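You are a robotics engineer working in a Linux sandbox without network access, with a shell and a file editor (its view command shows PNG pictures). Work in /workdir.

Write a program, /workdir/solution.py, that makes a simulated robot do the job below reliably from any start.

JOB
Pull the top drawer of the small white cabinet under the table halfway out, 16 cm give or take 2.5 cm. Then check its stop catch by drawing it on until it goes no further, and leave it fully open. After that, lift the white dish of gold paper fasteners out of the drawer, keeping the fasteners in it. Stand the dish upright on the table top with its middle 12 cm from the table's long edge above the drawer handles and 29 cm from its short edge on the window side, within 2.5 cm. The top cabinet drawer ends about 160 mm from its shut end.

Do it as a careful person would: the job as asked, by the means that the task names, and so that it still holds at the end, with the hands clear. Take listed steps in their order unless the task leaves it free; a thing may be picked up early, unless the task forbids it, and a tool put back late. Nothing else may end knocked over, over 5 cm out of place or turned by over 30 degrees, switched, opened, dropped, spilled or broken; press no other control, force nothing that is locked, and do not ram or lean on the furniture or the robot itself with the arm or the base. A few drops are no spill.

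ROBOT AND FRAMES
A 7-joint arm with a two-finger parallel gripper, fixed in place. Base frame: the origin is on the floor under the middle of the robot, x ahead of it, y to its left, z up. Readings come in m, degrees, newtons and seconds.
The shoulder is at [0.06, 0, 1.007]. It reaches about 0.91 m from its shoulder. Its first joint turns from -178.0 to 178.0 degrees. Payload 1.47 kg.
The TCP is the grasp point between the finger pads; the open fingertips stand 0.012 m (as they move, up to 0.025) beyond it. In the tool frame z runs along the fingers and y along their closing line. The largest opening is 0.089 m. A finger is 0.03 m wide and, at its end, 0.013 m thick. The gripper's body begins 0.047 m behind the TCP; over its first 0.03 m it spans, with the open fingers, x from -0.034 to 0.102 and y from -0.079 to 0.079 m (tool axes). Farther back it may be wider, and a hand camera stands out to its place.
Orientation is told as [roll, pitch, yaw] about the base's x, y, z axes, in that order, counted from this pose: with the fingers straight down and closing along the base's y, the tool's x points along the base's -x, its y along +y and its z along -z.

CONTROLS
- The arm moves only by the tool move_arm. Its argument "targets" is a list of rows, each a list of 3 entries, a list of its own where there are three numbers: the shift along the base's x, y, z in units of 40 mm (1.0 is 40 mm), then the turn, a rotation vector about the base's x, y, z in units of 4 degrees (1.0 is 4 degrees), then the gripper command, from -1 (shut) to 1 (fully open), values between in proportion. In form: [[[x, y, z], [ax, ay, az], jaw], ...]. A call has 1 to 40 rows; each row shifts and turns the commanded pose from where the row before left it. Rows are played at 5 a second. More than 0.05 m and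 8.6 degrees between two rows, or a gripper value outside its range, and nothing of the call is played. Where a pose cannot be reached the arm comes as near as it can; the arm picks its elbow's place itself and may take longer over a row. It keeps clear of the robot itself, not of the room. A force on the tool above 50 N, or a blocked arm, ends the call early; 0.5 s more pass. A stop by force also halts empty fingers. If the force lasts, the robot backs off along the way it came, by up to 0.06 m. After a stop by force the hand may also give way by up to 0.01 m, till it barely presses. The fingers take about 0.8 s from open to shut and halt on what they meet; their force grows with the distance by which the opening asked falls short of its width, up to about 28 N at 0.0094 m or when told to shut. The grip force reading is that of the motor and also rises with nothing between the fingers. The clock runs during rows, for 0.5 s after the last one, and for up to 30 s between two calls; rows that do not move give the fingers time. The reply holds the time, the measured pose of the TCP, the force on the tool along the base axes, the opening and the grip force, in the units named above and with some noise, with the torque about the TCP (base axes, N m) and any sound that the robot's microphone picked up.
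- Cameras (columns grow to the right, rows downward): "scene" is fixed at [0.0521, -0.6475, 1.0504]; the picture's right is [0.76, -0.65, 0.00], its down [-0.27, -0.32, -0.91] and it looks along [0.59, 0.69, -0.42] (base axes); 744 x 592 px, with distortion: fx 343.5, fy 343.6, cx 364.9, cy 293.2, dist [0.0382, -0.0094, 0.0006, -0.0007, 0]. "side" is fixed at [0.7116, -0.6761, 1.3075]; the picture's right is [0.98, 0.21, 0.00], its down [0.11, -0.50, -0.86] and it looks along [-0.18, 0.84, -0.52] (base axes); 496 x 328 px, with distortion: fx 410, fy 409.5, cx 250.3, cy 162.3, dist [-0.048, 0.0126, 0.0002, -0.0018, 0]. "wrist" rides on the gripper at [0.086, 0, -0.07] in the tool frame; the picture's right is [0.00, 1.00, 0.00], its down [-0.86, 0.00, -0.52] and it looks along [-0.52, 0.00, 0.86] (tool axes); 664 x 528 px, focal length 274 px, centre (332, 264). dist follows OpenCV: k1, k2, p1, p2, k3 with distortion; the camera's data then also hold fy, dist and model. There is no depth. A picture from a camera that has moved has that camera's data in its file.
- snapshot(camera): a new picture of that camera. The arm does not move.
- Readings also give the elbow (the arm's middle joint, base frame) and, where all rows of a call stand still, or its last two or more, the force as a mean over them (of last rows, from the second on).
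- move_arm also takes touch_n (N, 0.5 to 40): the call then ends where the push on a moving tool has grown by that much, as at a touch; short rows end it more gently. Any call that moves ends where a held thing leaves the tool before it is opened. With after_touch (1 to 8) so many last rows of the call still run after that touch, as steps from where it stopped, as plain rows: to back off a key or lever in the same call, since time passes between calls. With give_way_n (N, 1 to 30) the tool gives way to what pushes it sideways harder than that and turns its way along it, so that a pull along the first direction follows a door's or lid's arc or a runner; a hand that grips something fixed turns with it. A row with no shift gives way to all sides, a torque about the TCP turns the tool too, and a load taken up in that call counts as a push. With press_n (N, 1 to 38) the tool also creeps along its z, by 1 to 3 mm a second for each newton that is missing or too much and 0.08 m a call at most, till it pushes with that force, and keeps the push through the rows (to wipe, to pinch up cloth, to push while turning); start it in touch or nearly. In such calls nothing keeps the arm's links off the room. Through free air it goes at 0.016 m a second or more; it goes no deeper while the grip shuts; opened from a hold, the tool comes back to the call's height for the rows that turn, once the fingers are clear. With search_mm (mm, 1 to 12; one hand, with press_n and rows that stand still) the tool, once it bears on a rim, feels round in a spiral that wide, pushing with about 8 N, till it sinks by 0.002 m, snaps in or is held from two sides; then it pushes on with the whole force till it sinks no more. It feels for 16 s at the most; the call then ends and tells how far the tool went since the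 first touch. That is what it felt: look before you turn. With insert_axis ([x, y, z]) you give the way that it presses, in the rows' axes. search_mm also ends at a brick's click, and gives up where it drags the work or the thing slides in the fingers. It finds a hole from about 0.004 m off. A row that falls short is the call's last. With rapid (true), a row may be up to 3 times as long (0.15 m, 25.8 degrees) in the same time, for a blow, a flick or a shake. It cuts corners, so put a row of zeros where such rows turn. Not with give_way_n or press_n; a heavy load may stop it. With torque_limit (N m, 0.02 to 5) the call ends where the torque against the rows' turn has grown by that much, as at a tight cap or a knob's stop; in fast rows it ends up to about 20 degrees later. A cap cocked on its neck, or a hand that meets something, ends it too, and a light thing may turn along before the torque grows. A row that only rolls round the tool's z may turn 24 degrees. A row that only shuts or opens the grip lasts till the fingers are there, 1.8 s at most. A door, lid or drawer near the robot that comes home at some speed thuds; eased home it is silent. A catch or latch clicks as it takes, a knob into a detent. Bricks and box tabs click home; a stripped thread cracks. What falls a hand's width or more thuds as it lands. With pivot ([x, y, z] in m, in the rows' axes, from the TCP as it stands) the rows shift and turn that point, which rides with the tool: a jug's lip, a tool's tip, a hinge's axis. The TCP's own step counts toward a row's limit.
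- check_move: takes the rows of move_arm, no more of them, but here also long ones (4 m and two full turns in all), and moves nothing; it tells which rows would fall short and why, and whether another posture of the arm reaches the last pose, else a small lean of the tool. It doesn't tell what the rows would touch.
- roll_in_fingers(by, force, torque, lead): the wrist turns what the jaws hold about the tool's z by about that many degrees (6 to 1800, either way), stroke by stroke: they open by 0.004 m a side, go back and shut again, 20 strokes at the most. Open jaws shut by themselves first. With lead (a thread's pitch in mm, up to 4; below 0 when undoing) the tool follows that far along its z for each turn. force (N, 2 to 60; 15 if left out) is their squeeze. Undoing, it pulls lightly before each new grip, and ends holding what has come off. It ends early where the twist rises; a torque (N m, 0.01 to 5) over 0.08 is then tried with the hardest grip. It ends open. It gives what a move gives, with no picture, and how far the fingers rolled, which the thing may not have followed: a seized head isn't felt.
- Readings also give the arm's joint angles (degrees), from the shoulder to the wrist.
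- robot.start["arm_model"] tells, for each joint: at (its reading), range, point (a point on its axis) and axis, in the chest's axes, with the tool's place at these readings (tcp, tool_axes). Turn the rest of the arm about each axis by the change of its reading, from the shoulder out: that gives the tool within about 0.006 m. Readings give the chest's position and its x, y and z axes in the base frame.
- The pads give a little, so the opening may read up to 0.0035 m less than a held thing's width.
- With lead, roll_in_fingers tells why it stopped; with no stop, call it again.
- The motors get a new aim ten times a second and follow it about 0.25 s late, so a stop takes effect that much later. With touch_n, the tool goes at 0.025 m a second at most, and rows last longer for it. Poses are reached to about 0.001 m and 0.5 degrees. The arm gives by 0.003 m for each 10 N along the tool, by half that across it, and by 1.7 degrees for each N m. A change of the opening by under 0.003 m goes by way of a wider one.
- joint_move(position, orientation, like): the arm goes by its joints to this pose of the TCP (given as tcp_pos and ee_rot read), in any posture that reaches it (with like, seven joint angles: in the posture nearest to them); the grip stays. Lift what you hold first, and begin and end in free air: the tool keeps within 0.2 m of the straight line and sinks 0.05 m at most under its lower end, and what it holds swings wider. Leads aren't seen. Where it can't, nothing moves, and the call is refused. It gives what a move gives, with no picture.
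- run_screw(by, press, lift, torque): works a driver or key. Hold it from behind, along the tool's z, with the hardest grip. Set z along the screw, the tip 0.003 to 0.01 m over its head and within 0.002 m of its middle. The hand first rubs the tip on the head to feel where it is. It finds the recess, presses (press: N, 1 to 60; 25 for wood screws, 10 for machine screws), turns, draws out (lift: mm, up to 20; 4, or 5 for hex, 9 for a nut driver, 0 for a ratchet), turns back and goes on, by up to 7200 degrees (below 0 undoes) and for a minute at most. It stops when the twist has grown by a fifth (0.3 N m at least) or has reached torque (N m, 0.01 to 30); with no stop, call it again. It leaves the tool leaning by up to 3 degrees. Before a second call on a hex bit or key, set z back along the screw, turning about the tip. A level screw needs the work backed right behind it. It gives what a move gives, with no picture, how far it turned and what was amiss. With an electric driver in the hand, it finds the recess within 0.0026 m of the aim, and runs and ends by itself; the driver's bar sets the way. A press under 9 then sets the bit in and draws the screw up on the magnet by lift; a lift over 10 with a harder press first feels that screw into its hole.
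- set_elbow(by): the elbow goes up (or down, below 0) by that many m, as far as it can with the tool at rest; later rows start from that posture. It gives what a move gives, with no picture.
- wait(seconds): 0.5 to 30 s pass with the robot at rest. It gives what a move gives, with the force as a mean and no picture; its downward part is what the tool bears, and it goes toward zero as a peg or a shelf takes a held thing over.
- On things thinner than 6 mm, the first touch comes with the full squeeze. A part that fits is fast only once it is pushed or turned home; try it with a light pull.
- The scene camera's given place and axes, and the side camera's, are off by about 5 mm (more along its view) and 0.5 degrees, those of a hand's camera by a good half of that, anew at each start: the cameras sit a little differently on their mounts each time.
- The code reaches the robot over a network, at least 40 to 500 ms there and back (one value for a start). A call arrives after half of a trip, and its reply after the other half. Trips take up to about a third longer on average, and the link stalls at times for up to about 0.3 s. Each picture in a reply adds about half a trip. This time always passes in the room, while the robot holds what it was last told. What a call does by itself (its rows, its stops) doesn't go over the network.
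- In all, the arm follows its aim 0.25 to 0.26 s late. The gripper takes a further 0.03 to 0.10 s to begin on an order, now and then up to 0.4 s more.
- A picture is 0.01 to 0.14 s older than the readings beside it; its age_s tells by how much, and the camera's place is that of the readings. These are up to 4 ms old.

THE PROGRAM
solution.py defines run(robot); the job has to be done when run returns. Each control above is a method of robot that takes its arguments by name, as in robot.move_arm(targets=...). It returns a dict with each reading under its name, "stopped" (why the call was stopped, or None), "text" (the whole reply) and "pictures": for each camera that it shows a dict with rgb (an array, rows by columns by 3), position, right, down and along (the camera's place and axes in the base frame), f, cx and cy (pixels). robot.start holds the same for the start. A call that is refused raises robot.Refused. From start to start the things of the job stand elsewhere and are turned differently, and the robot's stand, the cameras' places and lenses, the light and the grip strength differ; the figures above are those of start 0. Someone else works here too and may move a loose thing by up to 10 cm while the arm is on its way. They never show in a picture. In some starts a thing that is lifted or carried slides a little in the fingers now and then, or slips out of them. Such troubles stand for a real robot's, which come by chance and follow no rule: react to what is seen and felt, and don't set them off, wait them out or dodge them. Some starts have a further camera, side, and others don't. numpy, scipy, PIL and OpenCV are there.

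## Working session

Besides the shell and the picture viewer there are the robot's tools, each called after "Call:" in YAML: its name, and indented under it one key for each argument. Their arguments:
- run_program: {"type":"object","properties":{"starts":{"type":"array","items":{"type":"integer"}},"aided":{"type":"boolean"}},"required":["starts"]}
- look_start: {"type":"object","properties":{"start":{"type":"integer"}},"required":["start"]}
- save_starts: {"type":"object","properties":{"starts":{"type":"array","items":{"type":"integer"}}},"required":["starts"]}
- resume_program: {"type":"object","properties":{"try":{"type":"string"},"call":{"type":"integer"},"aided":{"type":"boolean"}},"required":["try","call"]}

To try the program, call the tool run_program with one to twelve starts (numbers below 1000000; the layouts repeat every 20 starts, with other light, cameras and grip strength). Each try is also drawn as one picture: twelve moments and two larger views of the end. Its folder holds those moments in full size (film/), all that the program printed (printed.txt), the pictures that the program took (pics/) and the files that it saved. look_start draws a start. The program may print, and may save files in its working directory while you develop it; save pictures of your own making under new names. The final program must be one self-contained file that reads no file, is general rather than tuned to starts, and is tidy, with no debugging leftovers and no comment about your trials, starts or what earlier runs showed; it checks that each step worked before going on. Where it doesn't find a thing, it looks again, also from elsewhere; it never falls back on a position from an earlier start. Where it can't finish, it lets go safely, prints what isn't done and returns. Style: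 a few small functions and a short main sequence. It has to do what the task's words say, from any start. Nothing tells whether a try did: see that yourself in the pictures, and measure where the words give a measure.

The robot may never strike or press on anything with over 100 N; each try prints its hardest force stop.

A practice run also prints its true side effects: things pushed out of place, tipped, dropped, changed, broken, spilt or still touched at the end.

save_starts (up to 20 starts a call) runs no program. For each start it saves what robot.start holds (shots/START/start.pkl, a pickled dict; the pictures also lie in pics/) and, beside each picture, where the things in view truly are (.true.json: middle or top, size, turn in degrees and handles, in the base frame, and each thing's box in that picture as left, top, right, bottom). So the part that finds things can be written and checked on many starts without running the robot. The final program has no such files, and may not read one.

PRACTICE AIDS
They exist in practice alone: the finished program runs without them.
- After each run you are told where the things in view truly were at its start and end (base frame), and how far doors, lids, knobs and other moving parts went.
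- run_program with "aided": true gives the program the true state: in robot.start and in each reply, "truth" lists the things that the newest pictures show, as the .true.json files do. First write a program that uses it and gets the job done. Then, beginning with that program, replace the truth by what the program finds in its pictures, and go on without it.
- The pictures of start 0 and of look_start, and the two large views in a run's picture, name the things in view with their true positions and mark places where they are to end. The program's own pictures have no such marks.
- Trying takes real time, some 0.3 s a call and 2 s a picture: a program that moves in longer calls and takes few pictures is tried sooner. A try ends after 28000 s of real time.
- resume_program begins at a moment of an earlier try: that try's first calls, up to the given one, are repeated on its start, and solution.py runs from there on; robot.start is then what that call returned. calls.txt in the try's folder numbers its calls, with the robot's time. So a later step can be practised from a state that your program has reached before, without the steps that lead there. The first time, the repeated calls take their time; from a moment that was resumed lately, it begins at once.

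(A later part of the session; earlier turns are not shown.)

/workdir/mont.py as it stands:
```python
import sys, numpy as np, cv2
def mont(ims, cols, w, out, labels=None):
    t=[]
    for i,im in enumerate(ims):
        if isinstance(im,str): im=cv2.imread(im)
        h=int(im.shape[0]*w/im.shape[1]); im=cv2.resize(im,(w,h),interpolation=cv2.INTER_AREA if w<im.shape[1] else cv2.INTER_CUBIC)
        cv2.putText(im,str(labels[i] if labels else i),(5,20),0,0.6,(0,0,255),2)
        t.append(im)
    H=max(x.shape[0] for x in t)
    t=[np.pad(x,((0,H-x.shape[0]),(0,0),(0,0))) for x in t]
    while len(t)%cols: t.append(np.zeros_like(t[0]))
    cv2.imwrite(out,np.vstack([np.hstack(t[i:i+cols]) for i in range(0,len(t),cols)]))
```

View /workdir/v/scene.png

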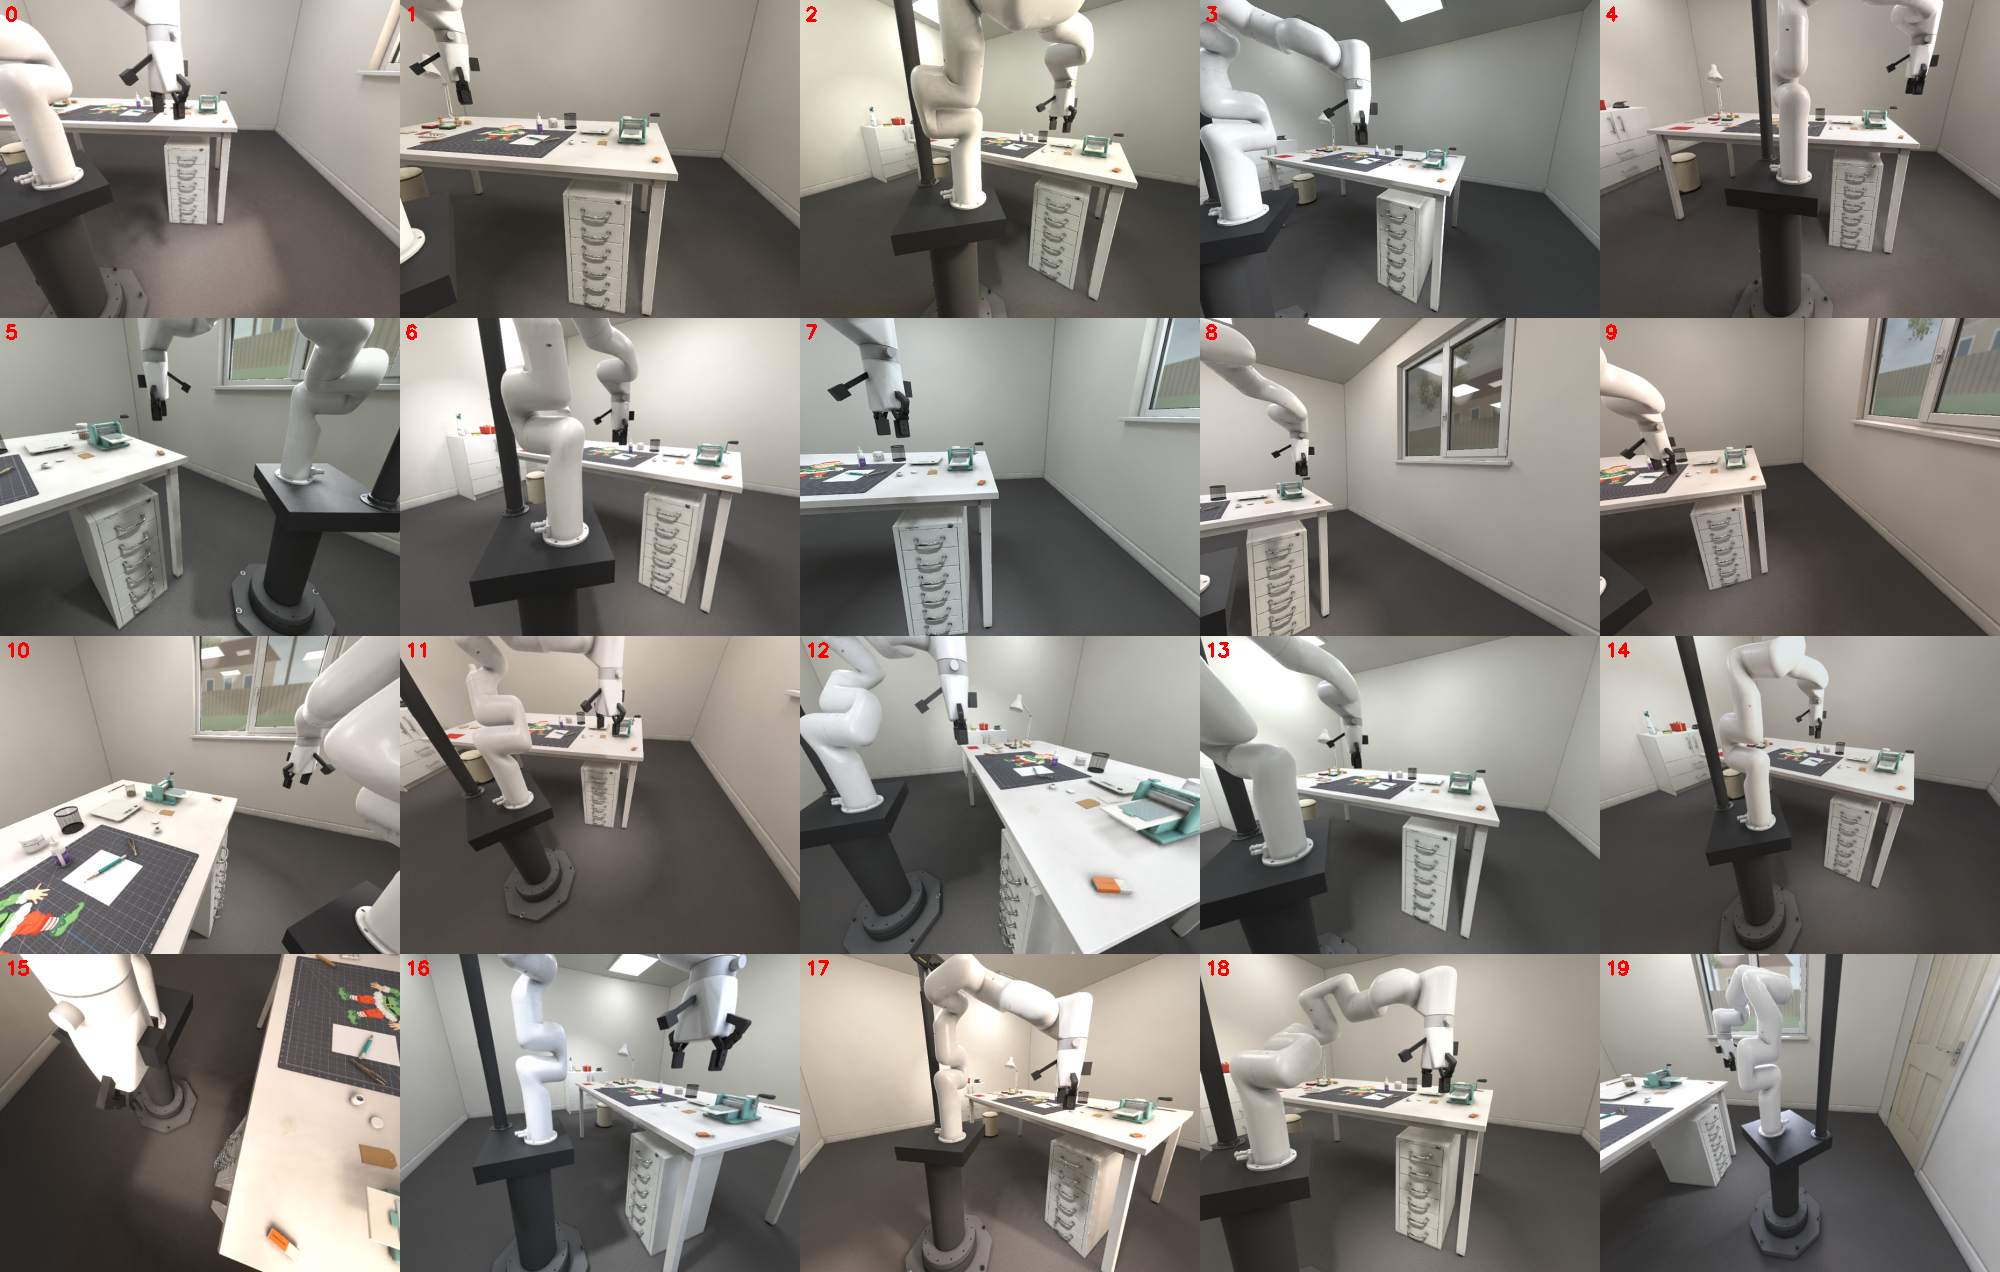

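View /workdir/v/wrist.png

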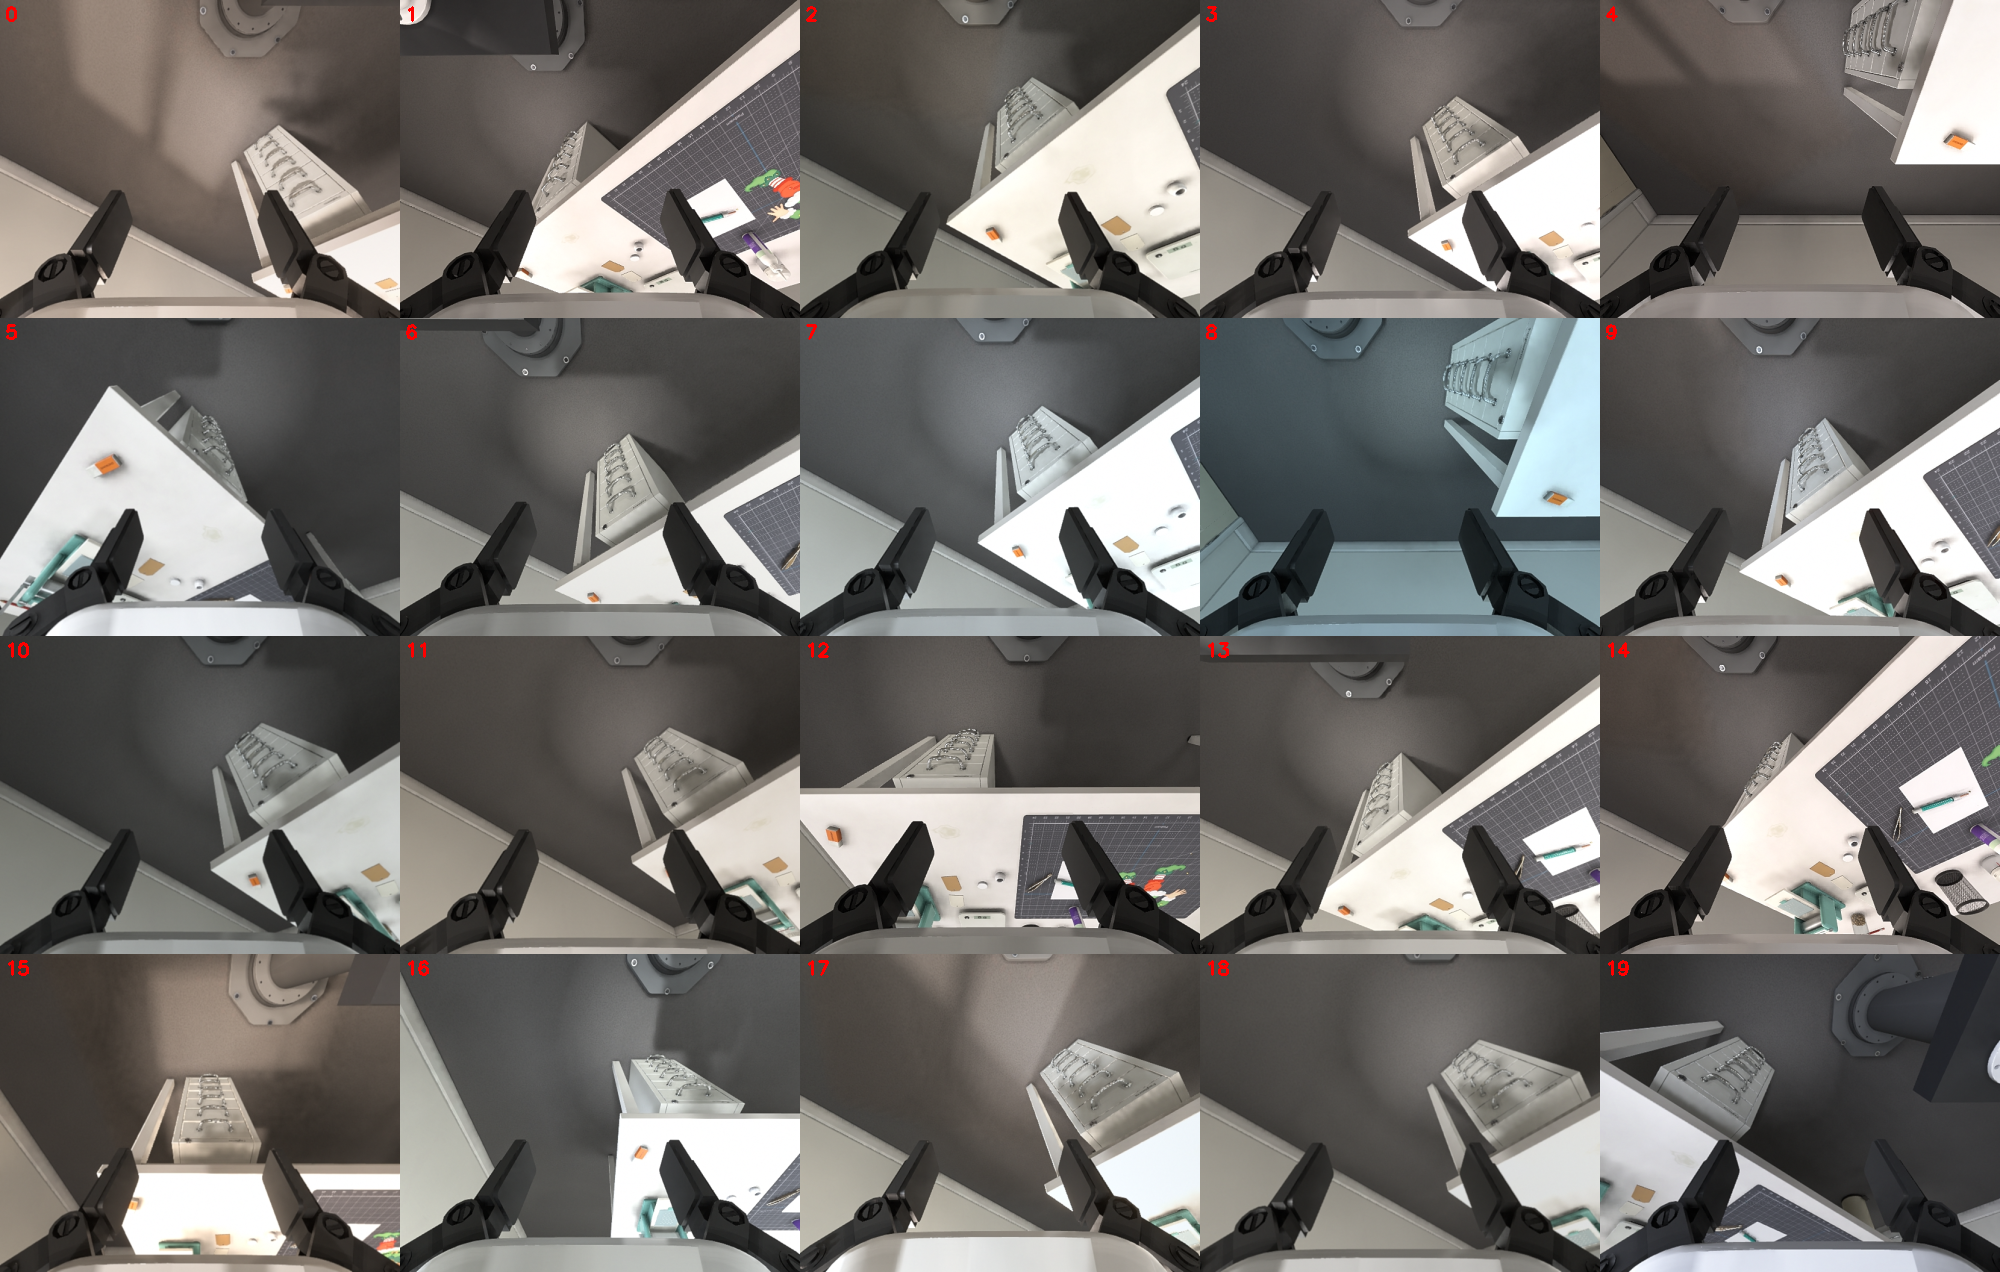

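```bash
cd /workdir; cat > truth.py <<'E'
import json,pickle,numpy as np,glob
def table_frame(s):
    th={t['name']:t for t in json.load(open(f'/workdir/shots/{s}/pics/000_scene.true.json'))['things']}
    d=th['top cabinet drawer']; v=-np.array(d['axis']); v/=np.linalg.norm(v)
    u=np.array([v[1],-v[0],0]); h=np.array(d['handles'][0])
    c=h+0.29*u+0.01*v; c[2]=0
    return c,u,v
E
python3 -c "
from truth import *
for s in range(20):
    c,u,v=table_frame(s)
    f=lambda p:np.round([(np.array(p)-c)@u,(np.array(p)-c)@v,p[2]],3)
    d=pickle.load(open(f'shots/{s}/start.pkl','rb'))
    h=c-0.29*u-0.01*v
    print(s,'base',f([0,0,0]),'yaw',round(np.degrees(np.arctan2(v[1],v[0]))),'h',h[:2].round(2),'open',(h-0.315*v)[:2].round(2),'tcp',f(d['tcp_pos']), d['joint angles'])
    if s in (5,12,14,15):
      for fn in glob.glob(f'shots/{s}/pics/*.true.json'):
        for t in json.load(open(fn))['things']:
            print('     ',t['name'],f(t.get('centre',t.get('top'))),t.get('size'))
" | awk '!/^     /||!seen[$0]++'
```

```text
0 base [-0.65  -0.591  0.   ] yaw 45 h [0.66 0.16] open [ 0.44 -0.07] tcp [-0.264 -0.526  0.95 ] [-45.7, -23.5, 4.0, 142.7, 1.8, 60.8, 137.1]
1 base [-0.65 -0.49  0.  ] yaw 45 h [0.59 0.08] open [ 0.37 -0.14] tcp [-0.677 -0.1    1.   ] [55.9, -23.7, 0.4, 134.5, 0.1, 69.2, -123.8]
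2 base [-0.55 -0.49  0.  ] yaw 45 h [0.52 0.16] open [ 0.3  -0.07] tcp [-0.301 -0.1    0.971] [92.9, -37.8, -65.7, 127.2, -35.6, 74.0, -136.1]
3 base [-0.65 -0.54  0.  ] yaw 45 h [0.63 0.12] open [ 0.41 -0.1 ] tcp [-0.258 -0.293  1.004] [-42.7, -15.3, 25.3, 125.1, 7.0, 69.0, 159.4]
4 base [-0.6  -0.49  0.  ] yaw 90 h [0.31 0.48] open [0.31 0.16] tcp [-0.134 -0.229  1.023] [29.4, 0.8, 3.3, 106.7, -0.1, 72.5, -147.3]
5 base [ 0.201 -0.44   0.   ] yaw -45 h [0.65 0.04] open [0.43 0.27] tcp [-0.15  -0.037  0.957] [71.1, 56.4, -101.7, 112.4, 54.7, 86.8, 136.1]
      top cabinet drawer [-0.289  0.148  0.537] None
      right front of the table [-0.229  0.1    0.76 ] [0.34, 0.16]
      eraser [-0.059  0.12   0.766] [0.062, 0.022, 0.012]
      embossing folder [-0.17   0.344  0.822] None
      press bed [-0.17   0.355  0.816] None
      gift tag [-0.315  0.33   0.761] [0.048, 0.08, 0.002]
6 base [-0.45 -0.69  0.  ] yaw 45 h [0.59 0.37] open [0.37 0.15] tcp [-0.455 -0.254  0.953] [51.4, -12.9, 0.4, 133.0, 0.1, 59.9, -128.3]
7 base [-0.6  -0.54  0.  ] yaw 45 h [0.59 0.16] open [ 0.37 -0.07] tcp [-0.29  -0.197  1.015] [52.4, -20.4, -42.8, 123.6, -14.4, 72.2, -164.2]
8 base [-0.6  -0.54  0.  ] yaw 90 h [0.31 0.53] open [0.31 0.22] tcp [-0.212 -0.24   0.988] [42.9, -5.5, -0.5, 119.5, -0.1, 66.0, -137.6]
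9 base [-0.6  -0.54  0.  ] yaw 45 h [0.59 0.16] open [ 0.37 -0.07] tcp [-0.409 -0.161  0.961] [75.6, -29.7, -48.0, 136.1, -23.6, 66.7, -138.5]
10 base [-0.6  -0.49  0.  ] yaw 45 h [0.56 0.12] open [ 0.34 -0.1 ] tcp [-0.208 -0.245  0.976] [-102.0, -50.6, 66.8, 125.2, 45.7, 83.3, 127.1]
11 base [-0.6  -0.54  0.  ] yaw 45 h [0.59 0.16] open [ 0.37 -0.07] tcp [-0.188 -0.329  1.026] [-104.7, -44.4, 62.4, 119.0, 38.4, 86.4, 126.2]
12 base [-0.6  -0.54  0.  ] yaw 0 h [ 0.53 -0.31] open [ 0.22 -0.31] tcp [-0.465 -0.097  0.991] [-105.3, -48.0, 65.5, 123.4, 42.9, 83.6, 124.6]
      top cabinet drawer [-0.29   0.148  0.537] None
      right front of the table [-0.23  0.1   0.76] [0.34, 0.16]
      stud pot [-0.466  0.282  0.769] [0.03, 0.03, 0.018]
13 base [-0.65 -0.49  0.  ] yaw 45 h [0.59 0.08] open [ 0.37 -0.14] tcp [-0.581 -0.137  0.975] [47.3, -32.1, -6.1, 144.7, -3.5, 67.3, -136.5]
14 base [-0.6  -0.54  0.  ] yaw 45 h [0.59 0.16] open [ 0.37 -0.07] tcp [-0.544 -0.016  1.032] [43.2, 0.6, 0.1, 105.6, 0.0, 73.8, -136.7]
      top cabinet drawer [-0.29   0.147  0.537] None
      stud pot [-0.465  0.281  0.769] [0.03, 0.03, 0.018]
      tweezers [-0.586  0.318  0.767] [0.118, 0.013, 0.01]
      pick-up tool cap [-0.639  0.304  0.768] [0.012, 0.012, 0.018]
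      tweezers leaf [-0.577  0.318  0.767] None
15 base [-0.6  -0.49  0.  ] yaw 0 h [ 0.48 -0.31] open [ 0.16 -0.31] tcp [-0.239 -0.227  0.944] [-61.0, -9.1, 0.3, 130.7, 0.1, 58.4, 119.3]
      eraser [-0.06   0.12   0.766] [0.062, 0.022, 0.012]
16 base [-0.3  -0.54  0.  ] yaw 0 h [ 0.53 -0.01] open [ 0.22 -0.01] tcp [ 0.055 -0.141  1.036] [-77.2, 2.6, 31.7, 103.0, -1.4, 74.8, 134.8]
17 base [-0.6  -0.59  0.  ] yaw 45 h [0.63 0.19] open [ 0.41 -0.03] tcp [-0.143 -0.317  0.951] [-6.9, 1.9, -9.2, 117.5, 0.3, 60.7, 163.8]
18 base [-0.6  -0.59  0.  ] yaw 45 h [0.63 0.19] open [ 0.41 -0.03] tcp [-0.138 -0.322  0.964] [-123.8, -63.0, 75.0, 110.6, 59.5, 93.2, 121.1]
19 base [-0.6  -0.59  0.  ] yaw -45 h [ 0.19 -0.63] open [-0.03 -0.41] tcp [-0.378 -0.247  0.975] [-86.4, -13.5, 0.1, 129.9, 0.0, 63.7, 93.7]
```

```bash
cd /workdir; cat > lib.py <<'E'
import numpy as np, cv2, pickle
from scipy.spatial.transform import Rotation as Rot
R0=np.diag([-1.,1.,-1.]); UP=np.array([0,0,1.])
def rot_of(r): return Rot.from_euler('xyz',r['ee_rot'],degrees=True).as_matrix()@R0
def rpy(R): return Rot.from_matrix(R@R0.T).as_euler('xyz',degrees=True).tolist()
def frame(z,x):
    z=np.array(z,float); z/=np.linalg.norm(z); x=np.array(x,float); x=x-z*(x@z); x/=np.linalg.norm(x)
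    return np.column_stack([x,np.cross(z,x),z])
class Arm:
    def __init__(s,robot):
        s.r=robot; s.last=robot.start; s.jaw=1.0; s.n=0
    @property
    def p(s): return np.array(s.last['tcp_pos'])
    @property
    def R(s): return rot_of(s.last)
    def rows(s,p,R,step=0.04,ang=7,jaw=None):
        d=np.array(p)-s.p; w=Rot.from_matrix(R@s.R.T).as_rotvec(degrees=True)
        n=int(max(1,np.ceil(np.linalg.norm(d)/step),np.ceil(np.linalg.norm(w)/ang)))
        if jaw is not None: s.jaw=jaw
        return [[(d/n/0.04).tolist(),(w/n/4).tolist(),s.jaw]]*n
    def go(s,p,R=None,step=0.04,ang=7,jaw=None,**k):
        if R is None: R=s.R
        rows=s.rows(p,R,step,ang,jaw)
        for i in range(0,len(rows),40):
            s.last=s.r.move_arm(targets=rows[i:i+40],**k)
            if s.last['stopped']: break
        s.rep('go',p); return s.last
    def jm(s,p,R,**k):
        s.last=s.r.joint_move(position=list(map(float,p)),orientation=rpy(R),**k); s.rep('jm',p)
    def grip(s,jaw):
        s.jaw=jaw; s.last=s.r.move_arm(targets=[[[0,0,0],[0,0,0],jaw]]*3); s.rep('grip',s.p)
    def rep(s,w,p):
        l=s.last
        print(w,'t',l['time_s'],'err',np.round((s.p-p)*1000,1),'F',l['contact_force'],'T',l['torque'],'w',l['gripper_width'],l['grasp_force'],'q',l['joint angles'],'stop',l['stopped'],list(l.get('pictures',{})))
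    def snap(s,name,cam='wrist'):
        r=s.r.snapshot(camera=cam); pickle.dump(r,open(name+'.pkl','wb')); return r
def tf(robot):
    d=[t for t in robot.start['truth'] if t['name']=='top cabinet drawer'][0]
    v=-np.array(d['axis']); v/=np.linalg.norm(v); u=np.array([v[1],-v[0],0]); h=np.array(d['handles'][0])
    return h,u,v
E
cat lib.py > solution.py; cat >> solution.py <<'E'
def run(robot):
    print(type(robot.start['truth']),robot.start['truth'])
    a=Arm(robot); h,u,v=tf(robot)
    def Rg(deg,s): return frame(np.cos(np.radians(deg))*v-np.sin(np.radians(deg))*UP,s*u)
    for s in (1,-1):
      for deg in (0,45,):
        R=Rg(deg,s)
        c=robot.check_move(targets=[[((h-0.1*R[:,2]-a.p)/0.04).tolist(),(Rot.from_matrix(R@a.R.T).as_rotvec(degrees=True)/4).tolist(),1]])
        print(s,deg,c)
    R=frame(-UP,-v)
    a.go(h-0.15*v+0.3*UP,R)
    print(a.last['text'])
    a.go(h-0.2*v+0.15*UP,Rg(45,-1))
    R=Rg(30,-1)
    a.go(h-0.1*R[:,2],R)
    a.go(h-0.04*R[:,2],R)
    a.go(h-0.1*R[:,2],R)
    R=Rg(5,-1)
    a.go(h-0.06*R[:,2],R)
    R=Rg(60,-1)
    a.go(h-0.1*v+0.02*UP,R)
    r=a.snap('s0'); print(r.keys(), r['text'])
E
```

```text
(no output)
```

Call:
run_program:
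  starts: [0]
  aided: true

```text
start 0: the program ran to its end; ended at 17 s after 12 calls; force stops 0; side effects: none; picture: runs/002_start0/film.png
truly, at the start (base frame, m): top cabinet drawer middle [0.776, 0.267, 0.537], slid to 0.0 (shut 0.0, open 0.315); right front of the table top [0.785, 0.191, 0.76], turned -45.0 degrees
truly, at the end (base frame, m): top cabinet drawer middle [0.776, 0.267, 0.537], slid to 0.0 (shut 0.0, open 0.315); right front of the table top [0.785, 0.191, 0.76], turned -45.0 degrees; second cabinet drawer middle [0.776, 0.267, 0.441], slid to 0.0 (shut 0.0, open 0.315); third cabinet drawer middle [0.776, 0.267, 0.345], slid to 0.0 (shut 0.0, open 0.315); eraser middle [0.919, 0.085, 0.766], turned 25.0 degrees; fourth cabinet drawer middle [0.776, 0.267, 0.249], slid to 0.0 (shut 0.0, open 0.315)
truly, parts that move: top cabinet drawer slides from 0 (shut) to 315 (open) mm: 0 at the start, 0 to 0 on the way, 0 at the end; second cabinet drawer slides from 0 (shut) to 315 (open) mm: 0 at the start, 0 to 0 on the way, 0 at the end; third cabinet drawer slides from 0 (shut) to 315 (open) mm: 0 at the start, 0 to 0 on the way, 0 at the end; fourth cabinet drawer slides from 0 (shut) to 315 (open) mm: 0 at the start, 0 to 0 on the way, 0 at the end
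[-0.71, -0.71, 0.0], 'now': 0.0, 'shut_open': [0.0, 0.315]}, {'name': 'right front of the table', 'top': [0.785, 0.191, 0.76], 'size': [0.34, 0.16], 'yaw': -45.0}], 'pictures': {}}
-1 0 {'stopped': None, 'text': 'every row is in reach', 'every row is in reach': '', 'truth': [{'name': 'top cabinet drawer', 'centre': [0.776, 0.267, 0.537], 'handles': [[0.665, 0.156, 0.552]], 'moves': 'slides', 'axis': [-0.71, -0.71, 0.0], 'now': 0.0, 'shut_open': [0.0, 0.315]}, {'name': 'right front of the table', 'top': [0.785, 0.191, 0.76], 'size': [0.34, 0.16], 'yaw': -45.0}], 'pictures': {}}
-1 45 {'stopped': None, 'text': 'every row is in reach', 'every row is in reach': '', 'truth': [{'name': 'top cabinet drawer', 'centre': [0.776, 0.267, 0.537], 'handles': [[0.665, 0.156, 0.552]], 'moves': 'slides', 'axis': [-0.71, -0.71, 0.0], 'now': 0.0, 'shut_open': [0.0, 0.315]}, {'name': 'right front of the table', 'top': [0.785, 0.191, 0.76], 'size': [0.34, 0.16], 'yaw': -45.0}], 'pictures': {}}
go t 3.9 err [ 2.2 -1.5  3.2] F [0.7, -0.6, 0.3] T [0.02, 0.04, 0.0] w 0.0889 0.2 q [-20.0, 16.2, 26.9, 118.1, -9.8, 48.1, 147.7] stop None []
time_s: 3.9
tcp_pos: [0.5611, 0.0484, 0.8552]
ee_rot: [0.1, 0.2, 44.8]
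contact_force: [0.7, -0.6, 0.3]
torque: [0.02, 0.04, 0.0]
gripper_width: 0.0889
grasp_force: 0.2
joint angles: [-20.0, 16.2, 26.9, 118.1, -9.8, 48.1, 147.7]
elbow: [0.1873, -0.0238, 1.278]
joints allow a turn about the tool's z of: [30.0, -360.0]
chest position: [0.0, 0.0002, 1.0072]
chest axes: [[1.0, 0.0, 0.0], [0.0, 1.0, 0.0], [0.0, 0.0, 1.0]]
go t 8.3 err [-1.4  0.4 -2.2] F [1.2, 0.8, 0.4] T [-0.02, -0.02, 0.01] w 0.0889 0.1 q [-76.7, 74.5, 70.1, 137.2, 60.8, -23.4, 123.3] stop None []
go t 9.7 err [ 0.3 -1.6  0.2] F [0.2, -0.8, 0.2] T [-0.03, -0.03, 0.07] w 0.0889 0.1 q [-68.1, 108.1, 65.4, 115.4, 37.0, -19.1, 118.7] stop None []
go t 10.7 err [-0.2  0.7 -0.6] F [0.0, -0.5, 0.2] T [0.02, 0.02, 0.03] w 0.0889 0.0 q [-57.4, 114.3, 68.4, 103.1, 34.6, -18.5, 119.3] stop None []
go t 12.5 err [-0.4 -0.2  0.7] F [-0.4, 0.0, -0.5] T [0.03, 0.03, -0.02] w 0.0889 0.1 q [-68.5, 109.2, 65.9, 115.6, 37.2, -20.0, 118.0] stop None []
go t 14.1 err [ 0.9  1.8 -0.3] F [0.2, 0.1, 0.2] T [-0.02, -0.03, 0.05] w 0.0889 0.1 q [-65.8, 117.9, 57.6, 93.6, 53.4, 21.3, 92.5] stop None []
go t 16.3 err [-1.4 -0.5  0.3] F [-0.4, -0.8, -0.5] T [0.0, -0.05, 0.02] w 0.0889 0.0 q [-45.1, 96.9, 68.4, 99.6, 69.1, -40.8, 108.7] stop None []
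dict_keys(['stopped', 'text', 'taken', 'truth', 'pictures']) taken
```

```bash
cd /workdir; ls -R runs/002_start0 | head -40; cat runs/002_start0/calls.txt | cut -c1-200; cut -c1-300 runs/002_start0/printed.txt | head -6
```

```text
runs/002_start0:
calls.txt
film
film.png
pics
printed.txt
s0.pkl
solution.py

runs/002_start0/film:
00_0s.png
01_0s.png
02_8s.png
03_8s.png
04_8s.png
05_8s.png
06_14s.png
07_14s.png
08_14s.png
09_14s.png
10_17s.png
11_17s.png

runs/002_start0/pics:
000_scene.json
000_scene.png
000_side.json
000_side.png
000_wrist.json
000_wrist.png
014_wrist.json
014_wrist.png
1 0.1 s check_move
2 0.3 s check_move
3 0.4 s check_move
4 0.5 s check_move
5 3.9 s move_arm
6 8.3 s move_arm
7 9.7 s move_arm
8 10.7 s move_arm
9 12.5 s move_arm
10 14.1 s move_arm
11 16.3 s move_arm
12 16.4 s snapshot
<class 'list'> [{'name': 'top cabinet drawer', 'centre': [0.776, 0.267, 0.537], 'handles': [[0.665, 0.156, 0.552]], 'moves': 'slides', 'axis': [-0.71, -0.71, 0.0], 'now': 0.0, 'shut_open': [0.0, 0.315]}, {'name': 'right front of the table', 'top': [0.785, 0.191, 0.76], 'size': [0.34, 0.16], 'yaw': -
1 0 {'stopped': None, 'text': 'every row is in reach', 'every row is in reach': '', 'truth': [{'name': 'top cabinet drawer', 'centre': [0.776, 0.267, 0.537], 'handles': [[0.665, 0.156, 0.552]], 'moves': 'slides', 'axis': [-0.71, -0.71, 0.0], 'now': 0.0, 'shut_open': [0.0, 0.315]}, {'name': 'right fr
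1 45 {'stopped': None, 'text': 'every row is in reach', 'every row is in reach': '', 'truth': [{'name': 'top cabinet drawer', 'centre': [0.776, 0.267, 0.537], 'handles': [[0.665, 0.156, 0.552]], 'moves': 'slides', 'axis': [-0.71, -0.71, 0.0], 'now': 0.0, 'shut_open': [0.0, 0.315]}, {'name': 'right f
-1 0 {'stopped': None, 'text': 'every row is in reach', 'every row is in reach': '', 'truth': [{'name': 'top cabinet drawer', 'centre': [0.776, 0.267, 0.537], 'handles': [[0.665, 0.156, 0.552]], 'moves': 'slides', 'axis': [-0.71, -0.71, 0.0], 'now': 0.0, 'shut_open': [0.0, 0.315]}, {'name': 'right f
-1 45 {'stopped': None, 'text': 'every row is in reach', 'every row is in reach': '', 'truth': [{'name': 'top cabinet drawer', 'centre': [0.776, 0.267, 0.537], 'handles': [[0.665, 0.156, 0.552]], 'moves': 'slides', 'axis': [-0.71, -0.71, 0.0], 'now': 0.0, 'shut_open': [0.0, 0.315]}, {'name': 'right 
go t 3.9 err [ 2.2 -1.5  3.2] F [0.7, -0.6, 0.3] T [0.02, 0.04, 0.0] w 0.0889 0.2 q [-20.0, 16.2, 26.9, 118.1, -9.8, 48.1, 147.7] stop None []
```

View /workdir/runs/002_start0/film.png

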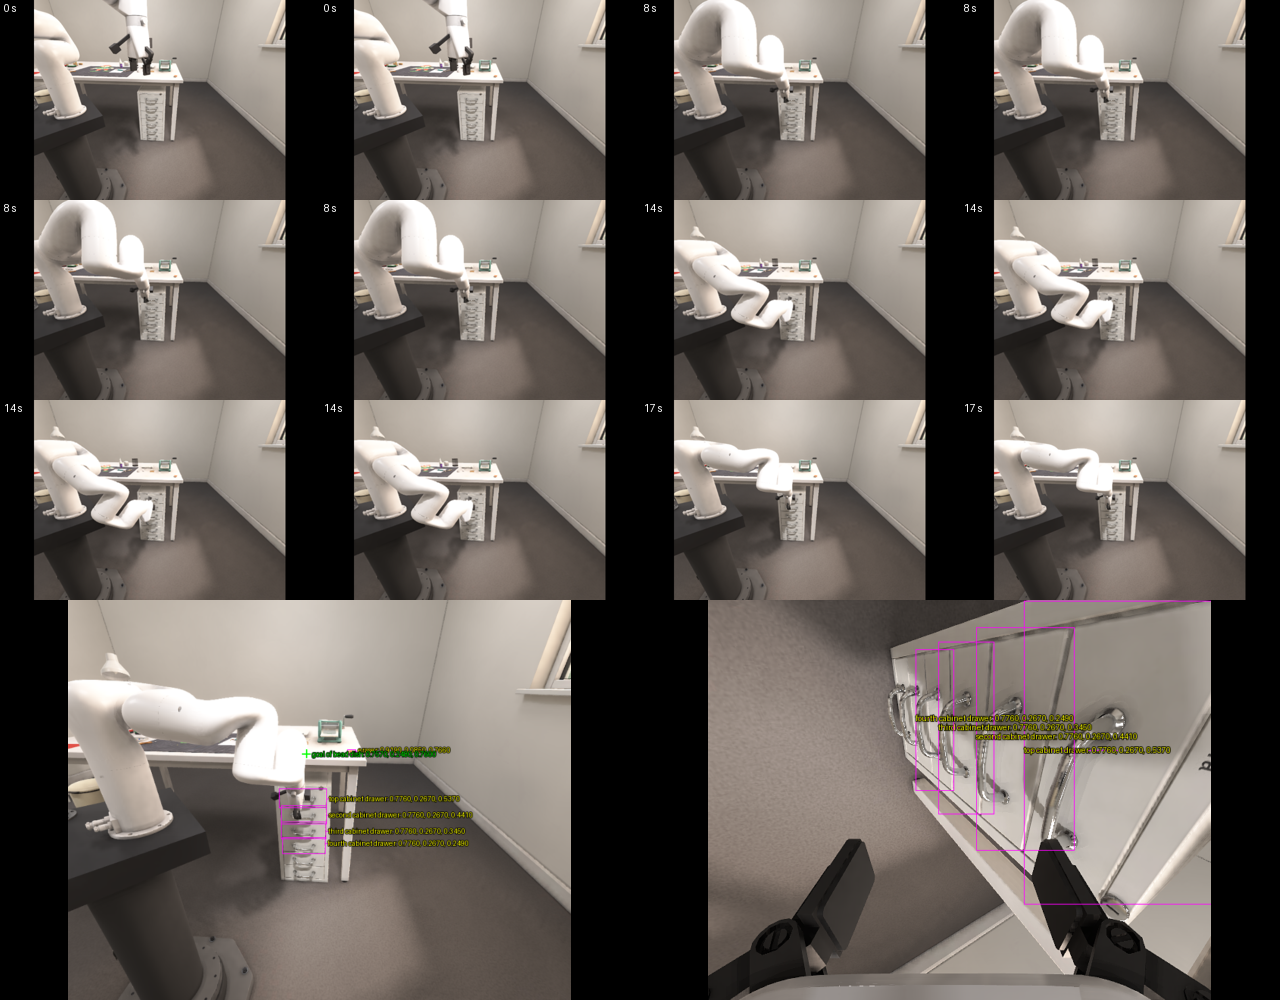

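```bash
cd /workdir; cat lib.py > solution.py; cat >> solution.py <<'E'
def run(robot):
    a=Arm(robot); h,u,v=tf(robot)
    def Rg(deg,s): return frame(np.cos(np.radians(deg))*v-np.sin(np.radians(deg))*UP,s*u)
    R=frame(-UP,-v)
    a.go(h-0.15*v+0.35*UP,R); a.snap('a0')
    a.go(h-0.15*v+0.15*UP,frame(-UP+0.3*v,-v)); a.snap('a1')
    R=Rg(45,-1)
    a.go(h-0.2*v+0.15*UP,R); a.snap('a2')
    R=Rg(35,-1)
    a.go(h-0.1*R[:,2],R,jaw=0); a.snap('a3')
    a.go(h-0.04*R[:,2],R); a.snap('a4')
    a.go(h,R,step=0.005,touch_n=5); a.snap('a5')
    a.grip(-1); a.snap('a6')
    p=a.p
    for k in range(1,5):
        a.go(p-0.04*k*v,R,step=0.01)
    a.snap('a7'); a.snap('a7s','scene')
    for k in range(5,8):
        a.go(p-0.04*k*v,R,step=0.01)
    a.go(p-0.34*v,R,step=0.004,touch_n=10); print(a.last['text']); print((a.p-p)@v)
    a.grip(0)
    a.go(a.p-0.05*R[:,2],R)
    a.go(h-0.3*v+0.2*UP,R,jaw=1)
    R=frame(-UP,-v)
    a.go(h-0.15*v+0.3*UP,R); a.snap('b0')
    a.go(h-0.13*v+0.15*UP,R); a.snap('b1'); a.snap('b1s','scene');a.snap('b1t','side')
E
```

```text
(no output)
```

Call:
run_program:
  starts: [0]
  aided: true

```text
start 0: the program ran to its end; ended at 42 s after 33 calls; force stops 0; side effects: bead dish was dragged, not carried; picture: runs/003_start0/film.png
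truly, at the start (base frame, m): top cabinet drawer middle [0.776, 0.267, 0.537], slid to 0.0 (shut 0.0, open 0.315); right front of the table top [0.785, 0.191, 0.76], turned -45.0 degrees
truly, at the end (base frame, m): top cabinet drawer middle [0.553, 0.044, 0.537], slid to 0.315 (shut 0.0, open 0.315); bead dish middle [0.526, 0.017, 0.534], turned -45.0 degrees; right front of the table top [0.785, 0.191, 0.76], turned -45.0 degrees; paper fastener middle [0.529, 0.031, 0.528], turned -45.0 degrees; paper fastener middle [0.535, 0.009, 0.528], turned -45.0 degrees; paper fastener middle [0.512, 0.014, 0.528], turned -45.0 degrees; eraser middle [0.919, 0.085, 0.766], turned 25.0 degrees; second cabinet drawer middle [0.776, 0.267, 0.441], slid to 0.0 (shut 0.0, open 0.315)
truly, parts that move: top cabinet drawer slides from 0 (shut) to 315 (open) mm: 0 at the start, 0 to 315 on the way, 315 at the end; second cabinet drawer slides from 0 (shut) to 315 (open) mm: 0 at the start, 0 to 0 on the way, 0 at the end; third cabinet drawer slides from 0 (shut) to 315 (open) mm: 0 at the start, 0 to 0 on the way, 0 at the end; fourth cabinet drawer slides from 0 (shut) to 315 (open) mm: 0 at the start, 0 to 0 on the way, 0 at the end; fifth cabinet drawer slides from 0 (shut) to 315 (open) mm: 0 at the start, 0 to 0 on the way, 0 at the end
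0.6 err [-0.1 -0.   0.1] F [1.9, 3.4, 0.2] T [-0.21, -0.13, 0.12] w 0.012 27.8 q [-60.1, 107.0, 58.5, 109.9, 19.2, -18.5, 139.3] stop None []
go t 22.0 err [-0.2  0.1  0.1] F [0.5, 3.3, 0.5] T [-0.13, -0.21, -0.14] w 0.012 27.6 q [-67.5, 105.5, 55.7, 115.4, 18.7, -17.4, 137.1] stop None []
go t 23.4 err [-0.6 -0.4  0.1] F [2.2, 1.3, 0.5] T [-0.01, 0.01, 0.33] w 0.012 27.8 q [-74.4, 103.2, 52.9, 120.4, 18.4, -16.2, 135.1] stop None []
go t 25.3 err [1.5 1.4 0.1] F [-1.8, 3.1, 1.5] T [-0.07, -0.22, 0.01] w 0.012 28.6 q [-80.4, 100.6, 50.3, 124.1, 18.2, -13.5, 133.2] stop None []
go t 27.0 err [-0.2 -0.2  0.1] F [0.6, 2.9, 2.0] T [0.14, -0.21, -0.12] w 0.012 28.2 q [-86.4, 96.7, 47.5, 127.5, 18.2, -9.9, 131.2] stop None []
go t 28.4 err [-0.  -0.4  0.1] F [1.4, 2.6, -0.3] T [-0.14, -0.09, 0.05] w 0.012 28.2 q [-91.6, 92.8, 44.9, 129.9, 18.1, -5.7, 129.3] stop None []
go t 31.4 err [17.6 17.8  0.2] F [-0.4, 0.4, 0.8] T [0.08, 0.04, -0.04] w 0.012 27.8 q [-96.0, 89.6, 42.8, 131.2, 18.2, -1.6, 127.3] stop stopped in row 12: the force on the tool changed by as much as was asked; the commanded pose now lies on the row's line, as far along as the tool got []
time_s: 31.4
tcp_pos: [0.4423, -0.0665, 0.5519]
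ee_rot: [55.0, 0.0, -45.1]
contact_force: [-0.4, 0.4, 0.8]
torque: [0.08, 0.04, -0.04]
gripper_width: 0.012
grasp_force: 27.8
joint angles: [-96.0, 89.6, 42.8, 131.2, 18.2, -1.6, 127.3]
elbow: [0.0628, -0.2963, 0.9688]
joints allow a turn about the tool's z of: [90.0, -360.0]
chest position: [-0.0001, 0.0002, 1.0072]
chest axes: [[1.0, 0.0, 0.0], [0.0, 1.0, 0.0], [0.0, 0.0, 1.0]]
stopped in row 12: the force on the tool changed by as much as was asked; the commanded pose now lies on the row's line, as far along as the tool got
-0.3149453603404883
grip t 33.0 err [0. 0. 0.] F [0.5, -0.7, 0.1] T [-0.02, -0.01, -0.01] w 0.0444 0.0 q [-96.0, 89.6, 42.8, 131.2, 18.2, -1.6, 127.3] stop None []
go t 34.2 err [ 0.5 -0.2 -0.5] F [0.5, 0.1, -0.1] T [0.01, 0.02, -0.03] w 0.0444 0.0 q [-101.4, 81.2, 42.7, 136.2, 19.1, 3.6, 127.3] stop None []
go t 35.9 err [-0.2 -0.7  0.7] F [0.3, -0.2, 0.0] T [0.02, -0.01, 0.01] w 0.0886 0.1 q [-106.5, 59.4, 68.7, 153.8, 31.1, 2.1, 143.8] stop None []
go t 39.5 err [ 1.3 -2.3  0.1] F [0.5, -0.6, -0.6] T [0.03, 0.07, -0.02] w 0.0886 0.1 q [-41.9, 22.4, 50.5, 117.7, -22.5, 50.2, 156.3] stop None []
go t 41.3 err [ 1.1  0.3 -0.8] F [-0.9, 1.0, -0.2] T [0.0, 0.03, -0.01] w 0.0886 0.0 q [-23.9, 41.5, 30.9, 114.4, -37.2, 34.1, 167.4] stop None []
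```

```bash
cd /workdir; cut -c1-150 runs/003_start0/printed.txt | head -9; cat >> mont.py <<'E'
import pickle
def pk(f):
    r=pickle.load(open(f,'rb')); p=list(r['pictures'].values())[0]; return p
def bgr(f): return np.ascontiguousarray(pk(f)['rgb'][...,::-1])
E
python3 -c "
from mont import *
n='a0 a1 a2 a3 a4 a6 a7 b0 b1'.split()
mont([bgr(f'runs/003_start0/{x}.pkl') for x in n],3,664,'v/m.png',n)
"
```

```text
go t 3.4 err [ 1.9 -1.   2.2] F [0.7, -0.6, 0.3] T [0.02, 0.04, 0.0] w 0.0889 0.2 q [-21.3, 11.3, 28.2, 115.4, -6.3, 54.6, 145.2] stop None []
go t 6.2 err [-0.6  1.1 -2.4] F [0.5, 0.3, 0.0] T [0.03, -0.01, 0.01] w 0.0889 0.1 q [-23.2, 35.3, 23.7, 130.8, -8.6, 5.6, 138.6] stop None []
go t 9.8 err [ 0.2 -0.9  1.9] F [-0.2, -0.2, -0.1] T [0.02, 0.0, 0.0] w 0.0889 0.0 q [-74.5, 64.0, 61.1, 143.2, 27.0, -15.8, 159.3] stop None []
go t 11.4 err [-1.7  2.4 -1.4] F [-0.4, 0.7, 0.4] T [-0.04, 0.0, 0.02] w 0.0439 0.0 q [-61.2, 99.1, 60.7, 118.5, 22.1, -22.2, 143.9] stop None []
go t 12.7 err [-0.2 -2.4  1.1] F [0.3, 0.4, 0.6] T [0.03, 0.0, 0.02] w 0.0439 0.0 q [-51.7, 104.6, 61.8, 106.0, 21.0, -20.6, 143.8] stop None []
go t 15.3 err [ 0.4  0.8 -0.5] F [-0.4, -0.6, -0.6] T [-0.01, -0.02, 0.01] w 0.0439 0.0 q [-43.9, 108.0, 63.0, 95.7, 21.2, -18.0, 144.5] stop None []
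grip t 17.1 err [0. 0. 0.] F [-0.4, -0.2, 0.9] T [-0.1, -0.01, 0.11] w 0.012 28.0 q [-44.1, 108.1, 63.0, 95.9, 21.0, -18.1, 144.3] stop None []
go t 18.9 err [0.8 1.1 0.2] F [2.8, 2.7, 0.6] T [-0.07, -0.25, -0.13] w 0.012 27.7 q [-52.1, 107.9, 61.0, 103.1, 20.0, -18.7, 141.7] stop None []
go t 20.6 err [-0.1 -0.   0.1] F [1.9, 3.4, 0.2] T [-0.21, -0.13, 0.12] w 0.012 27.8 q [-60.1, 107.0, 58.5, 109.9, 19.2, -18.5, 139.3] stop None []
```

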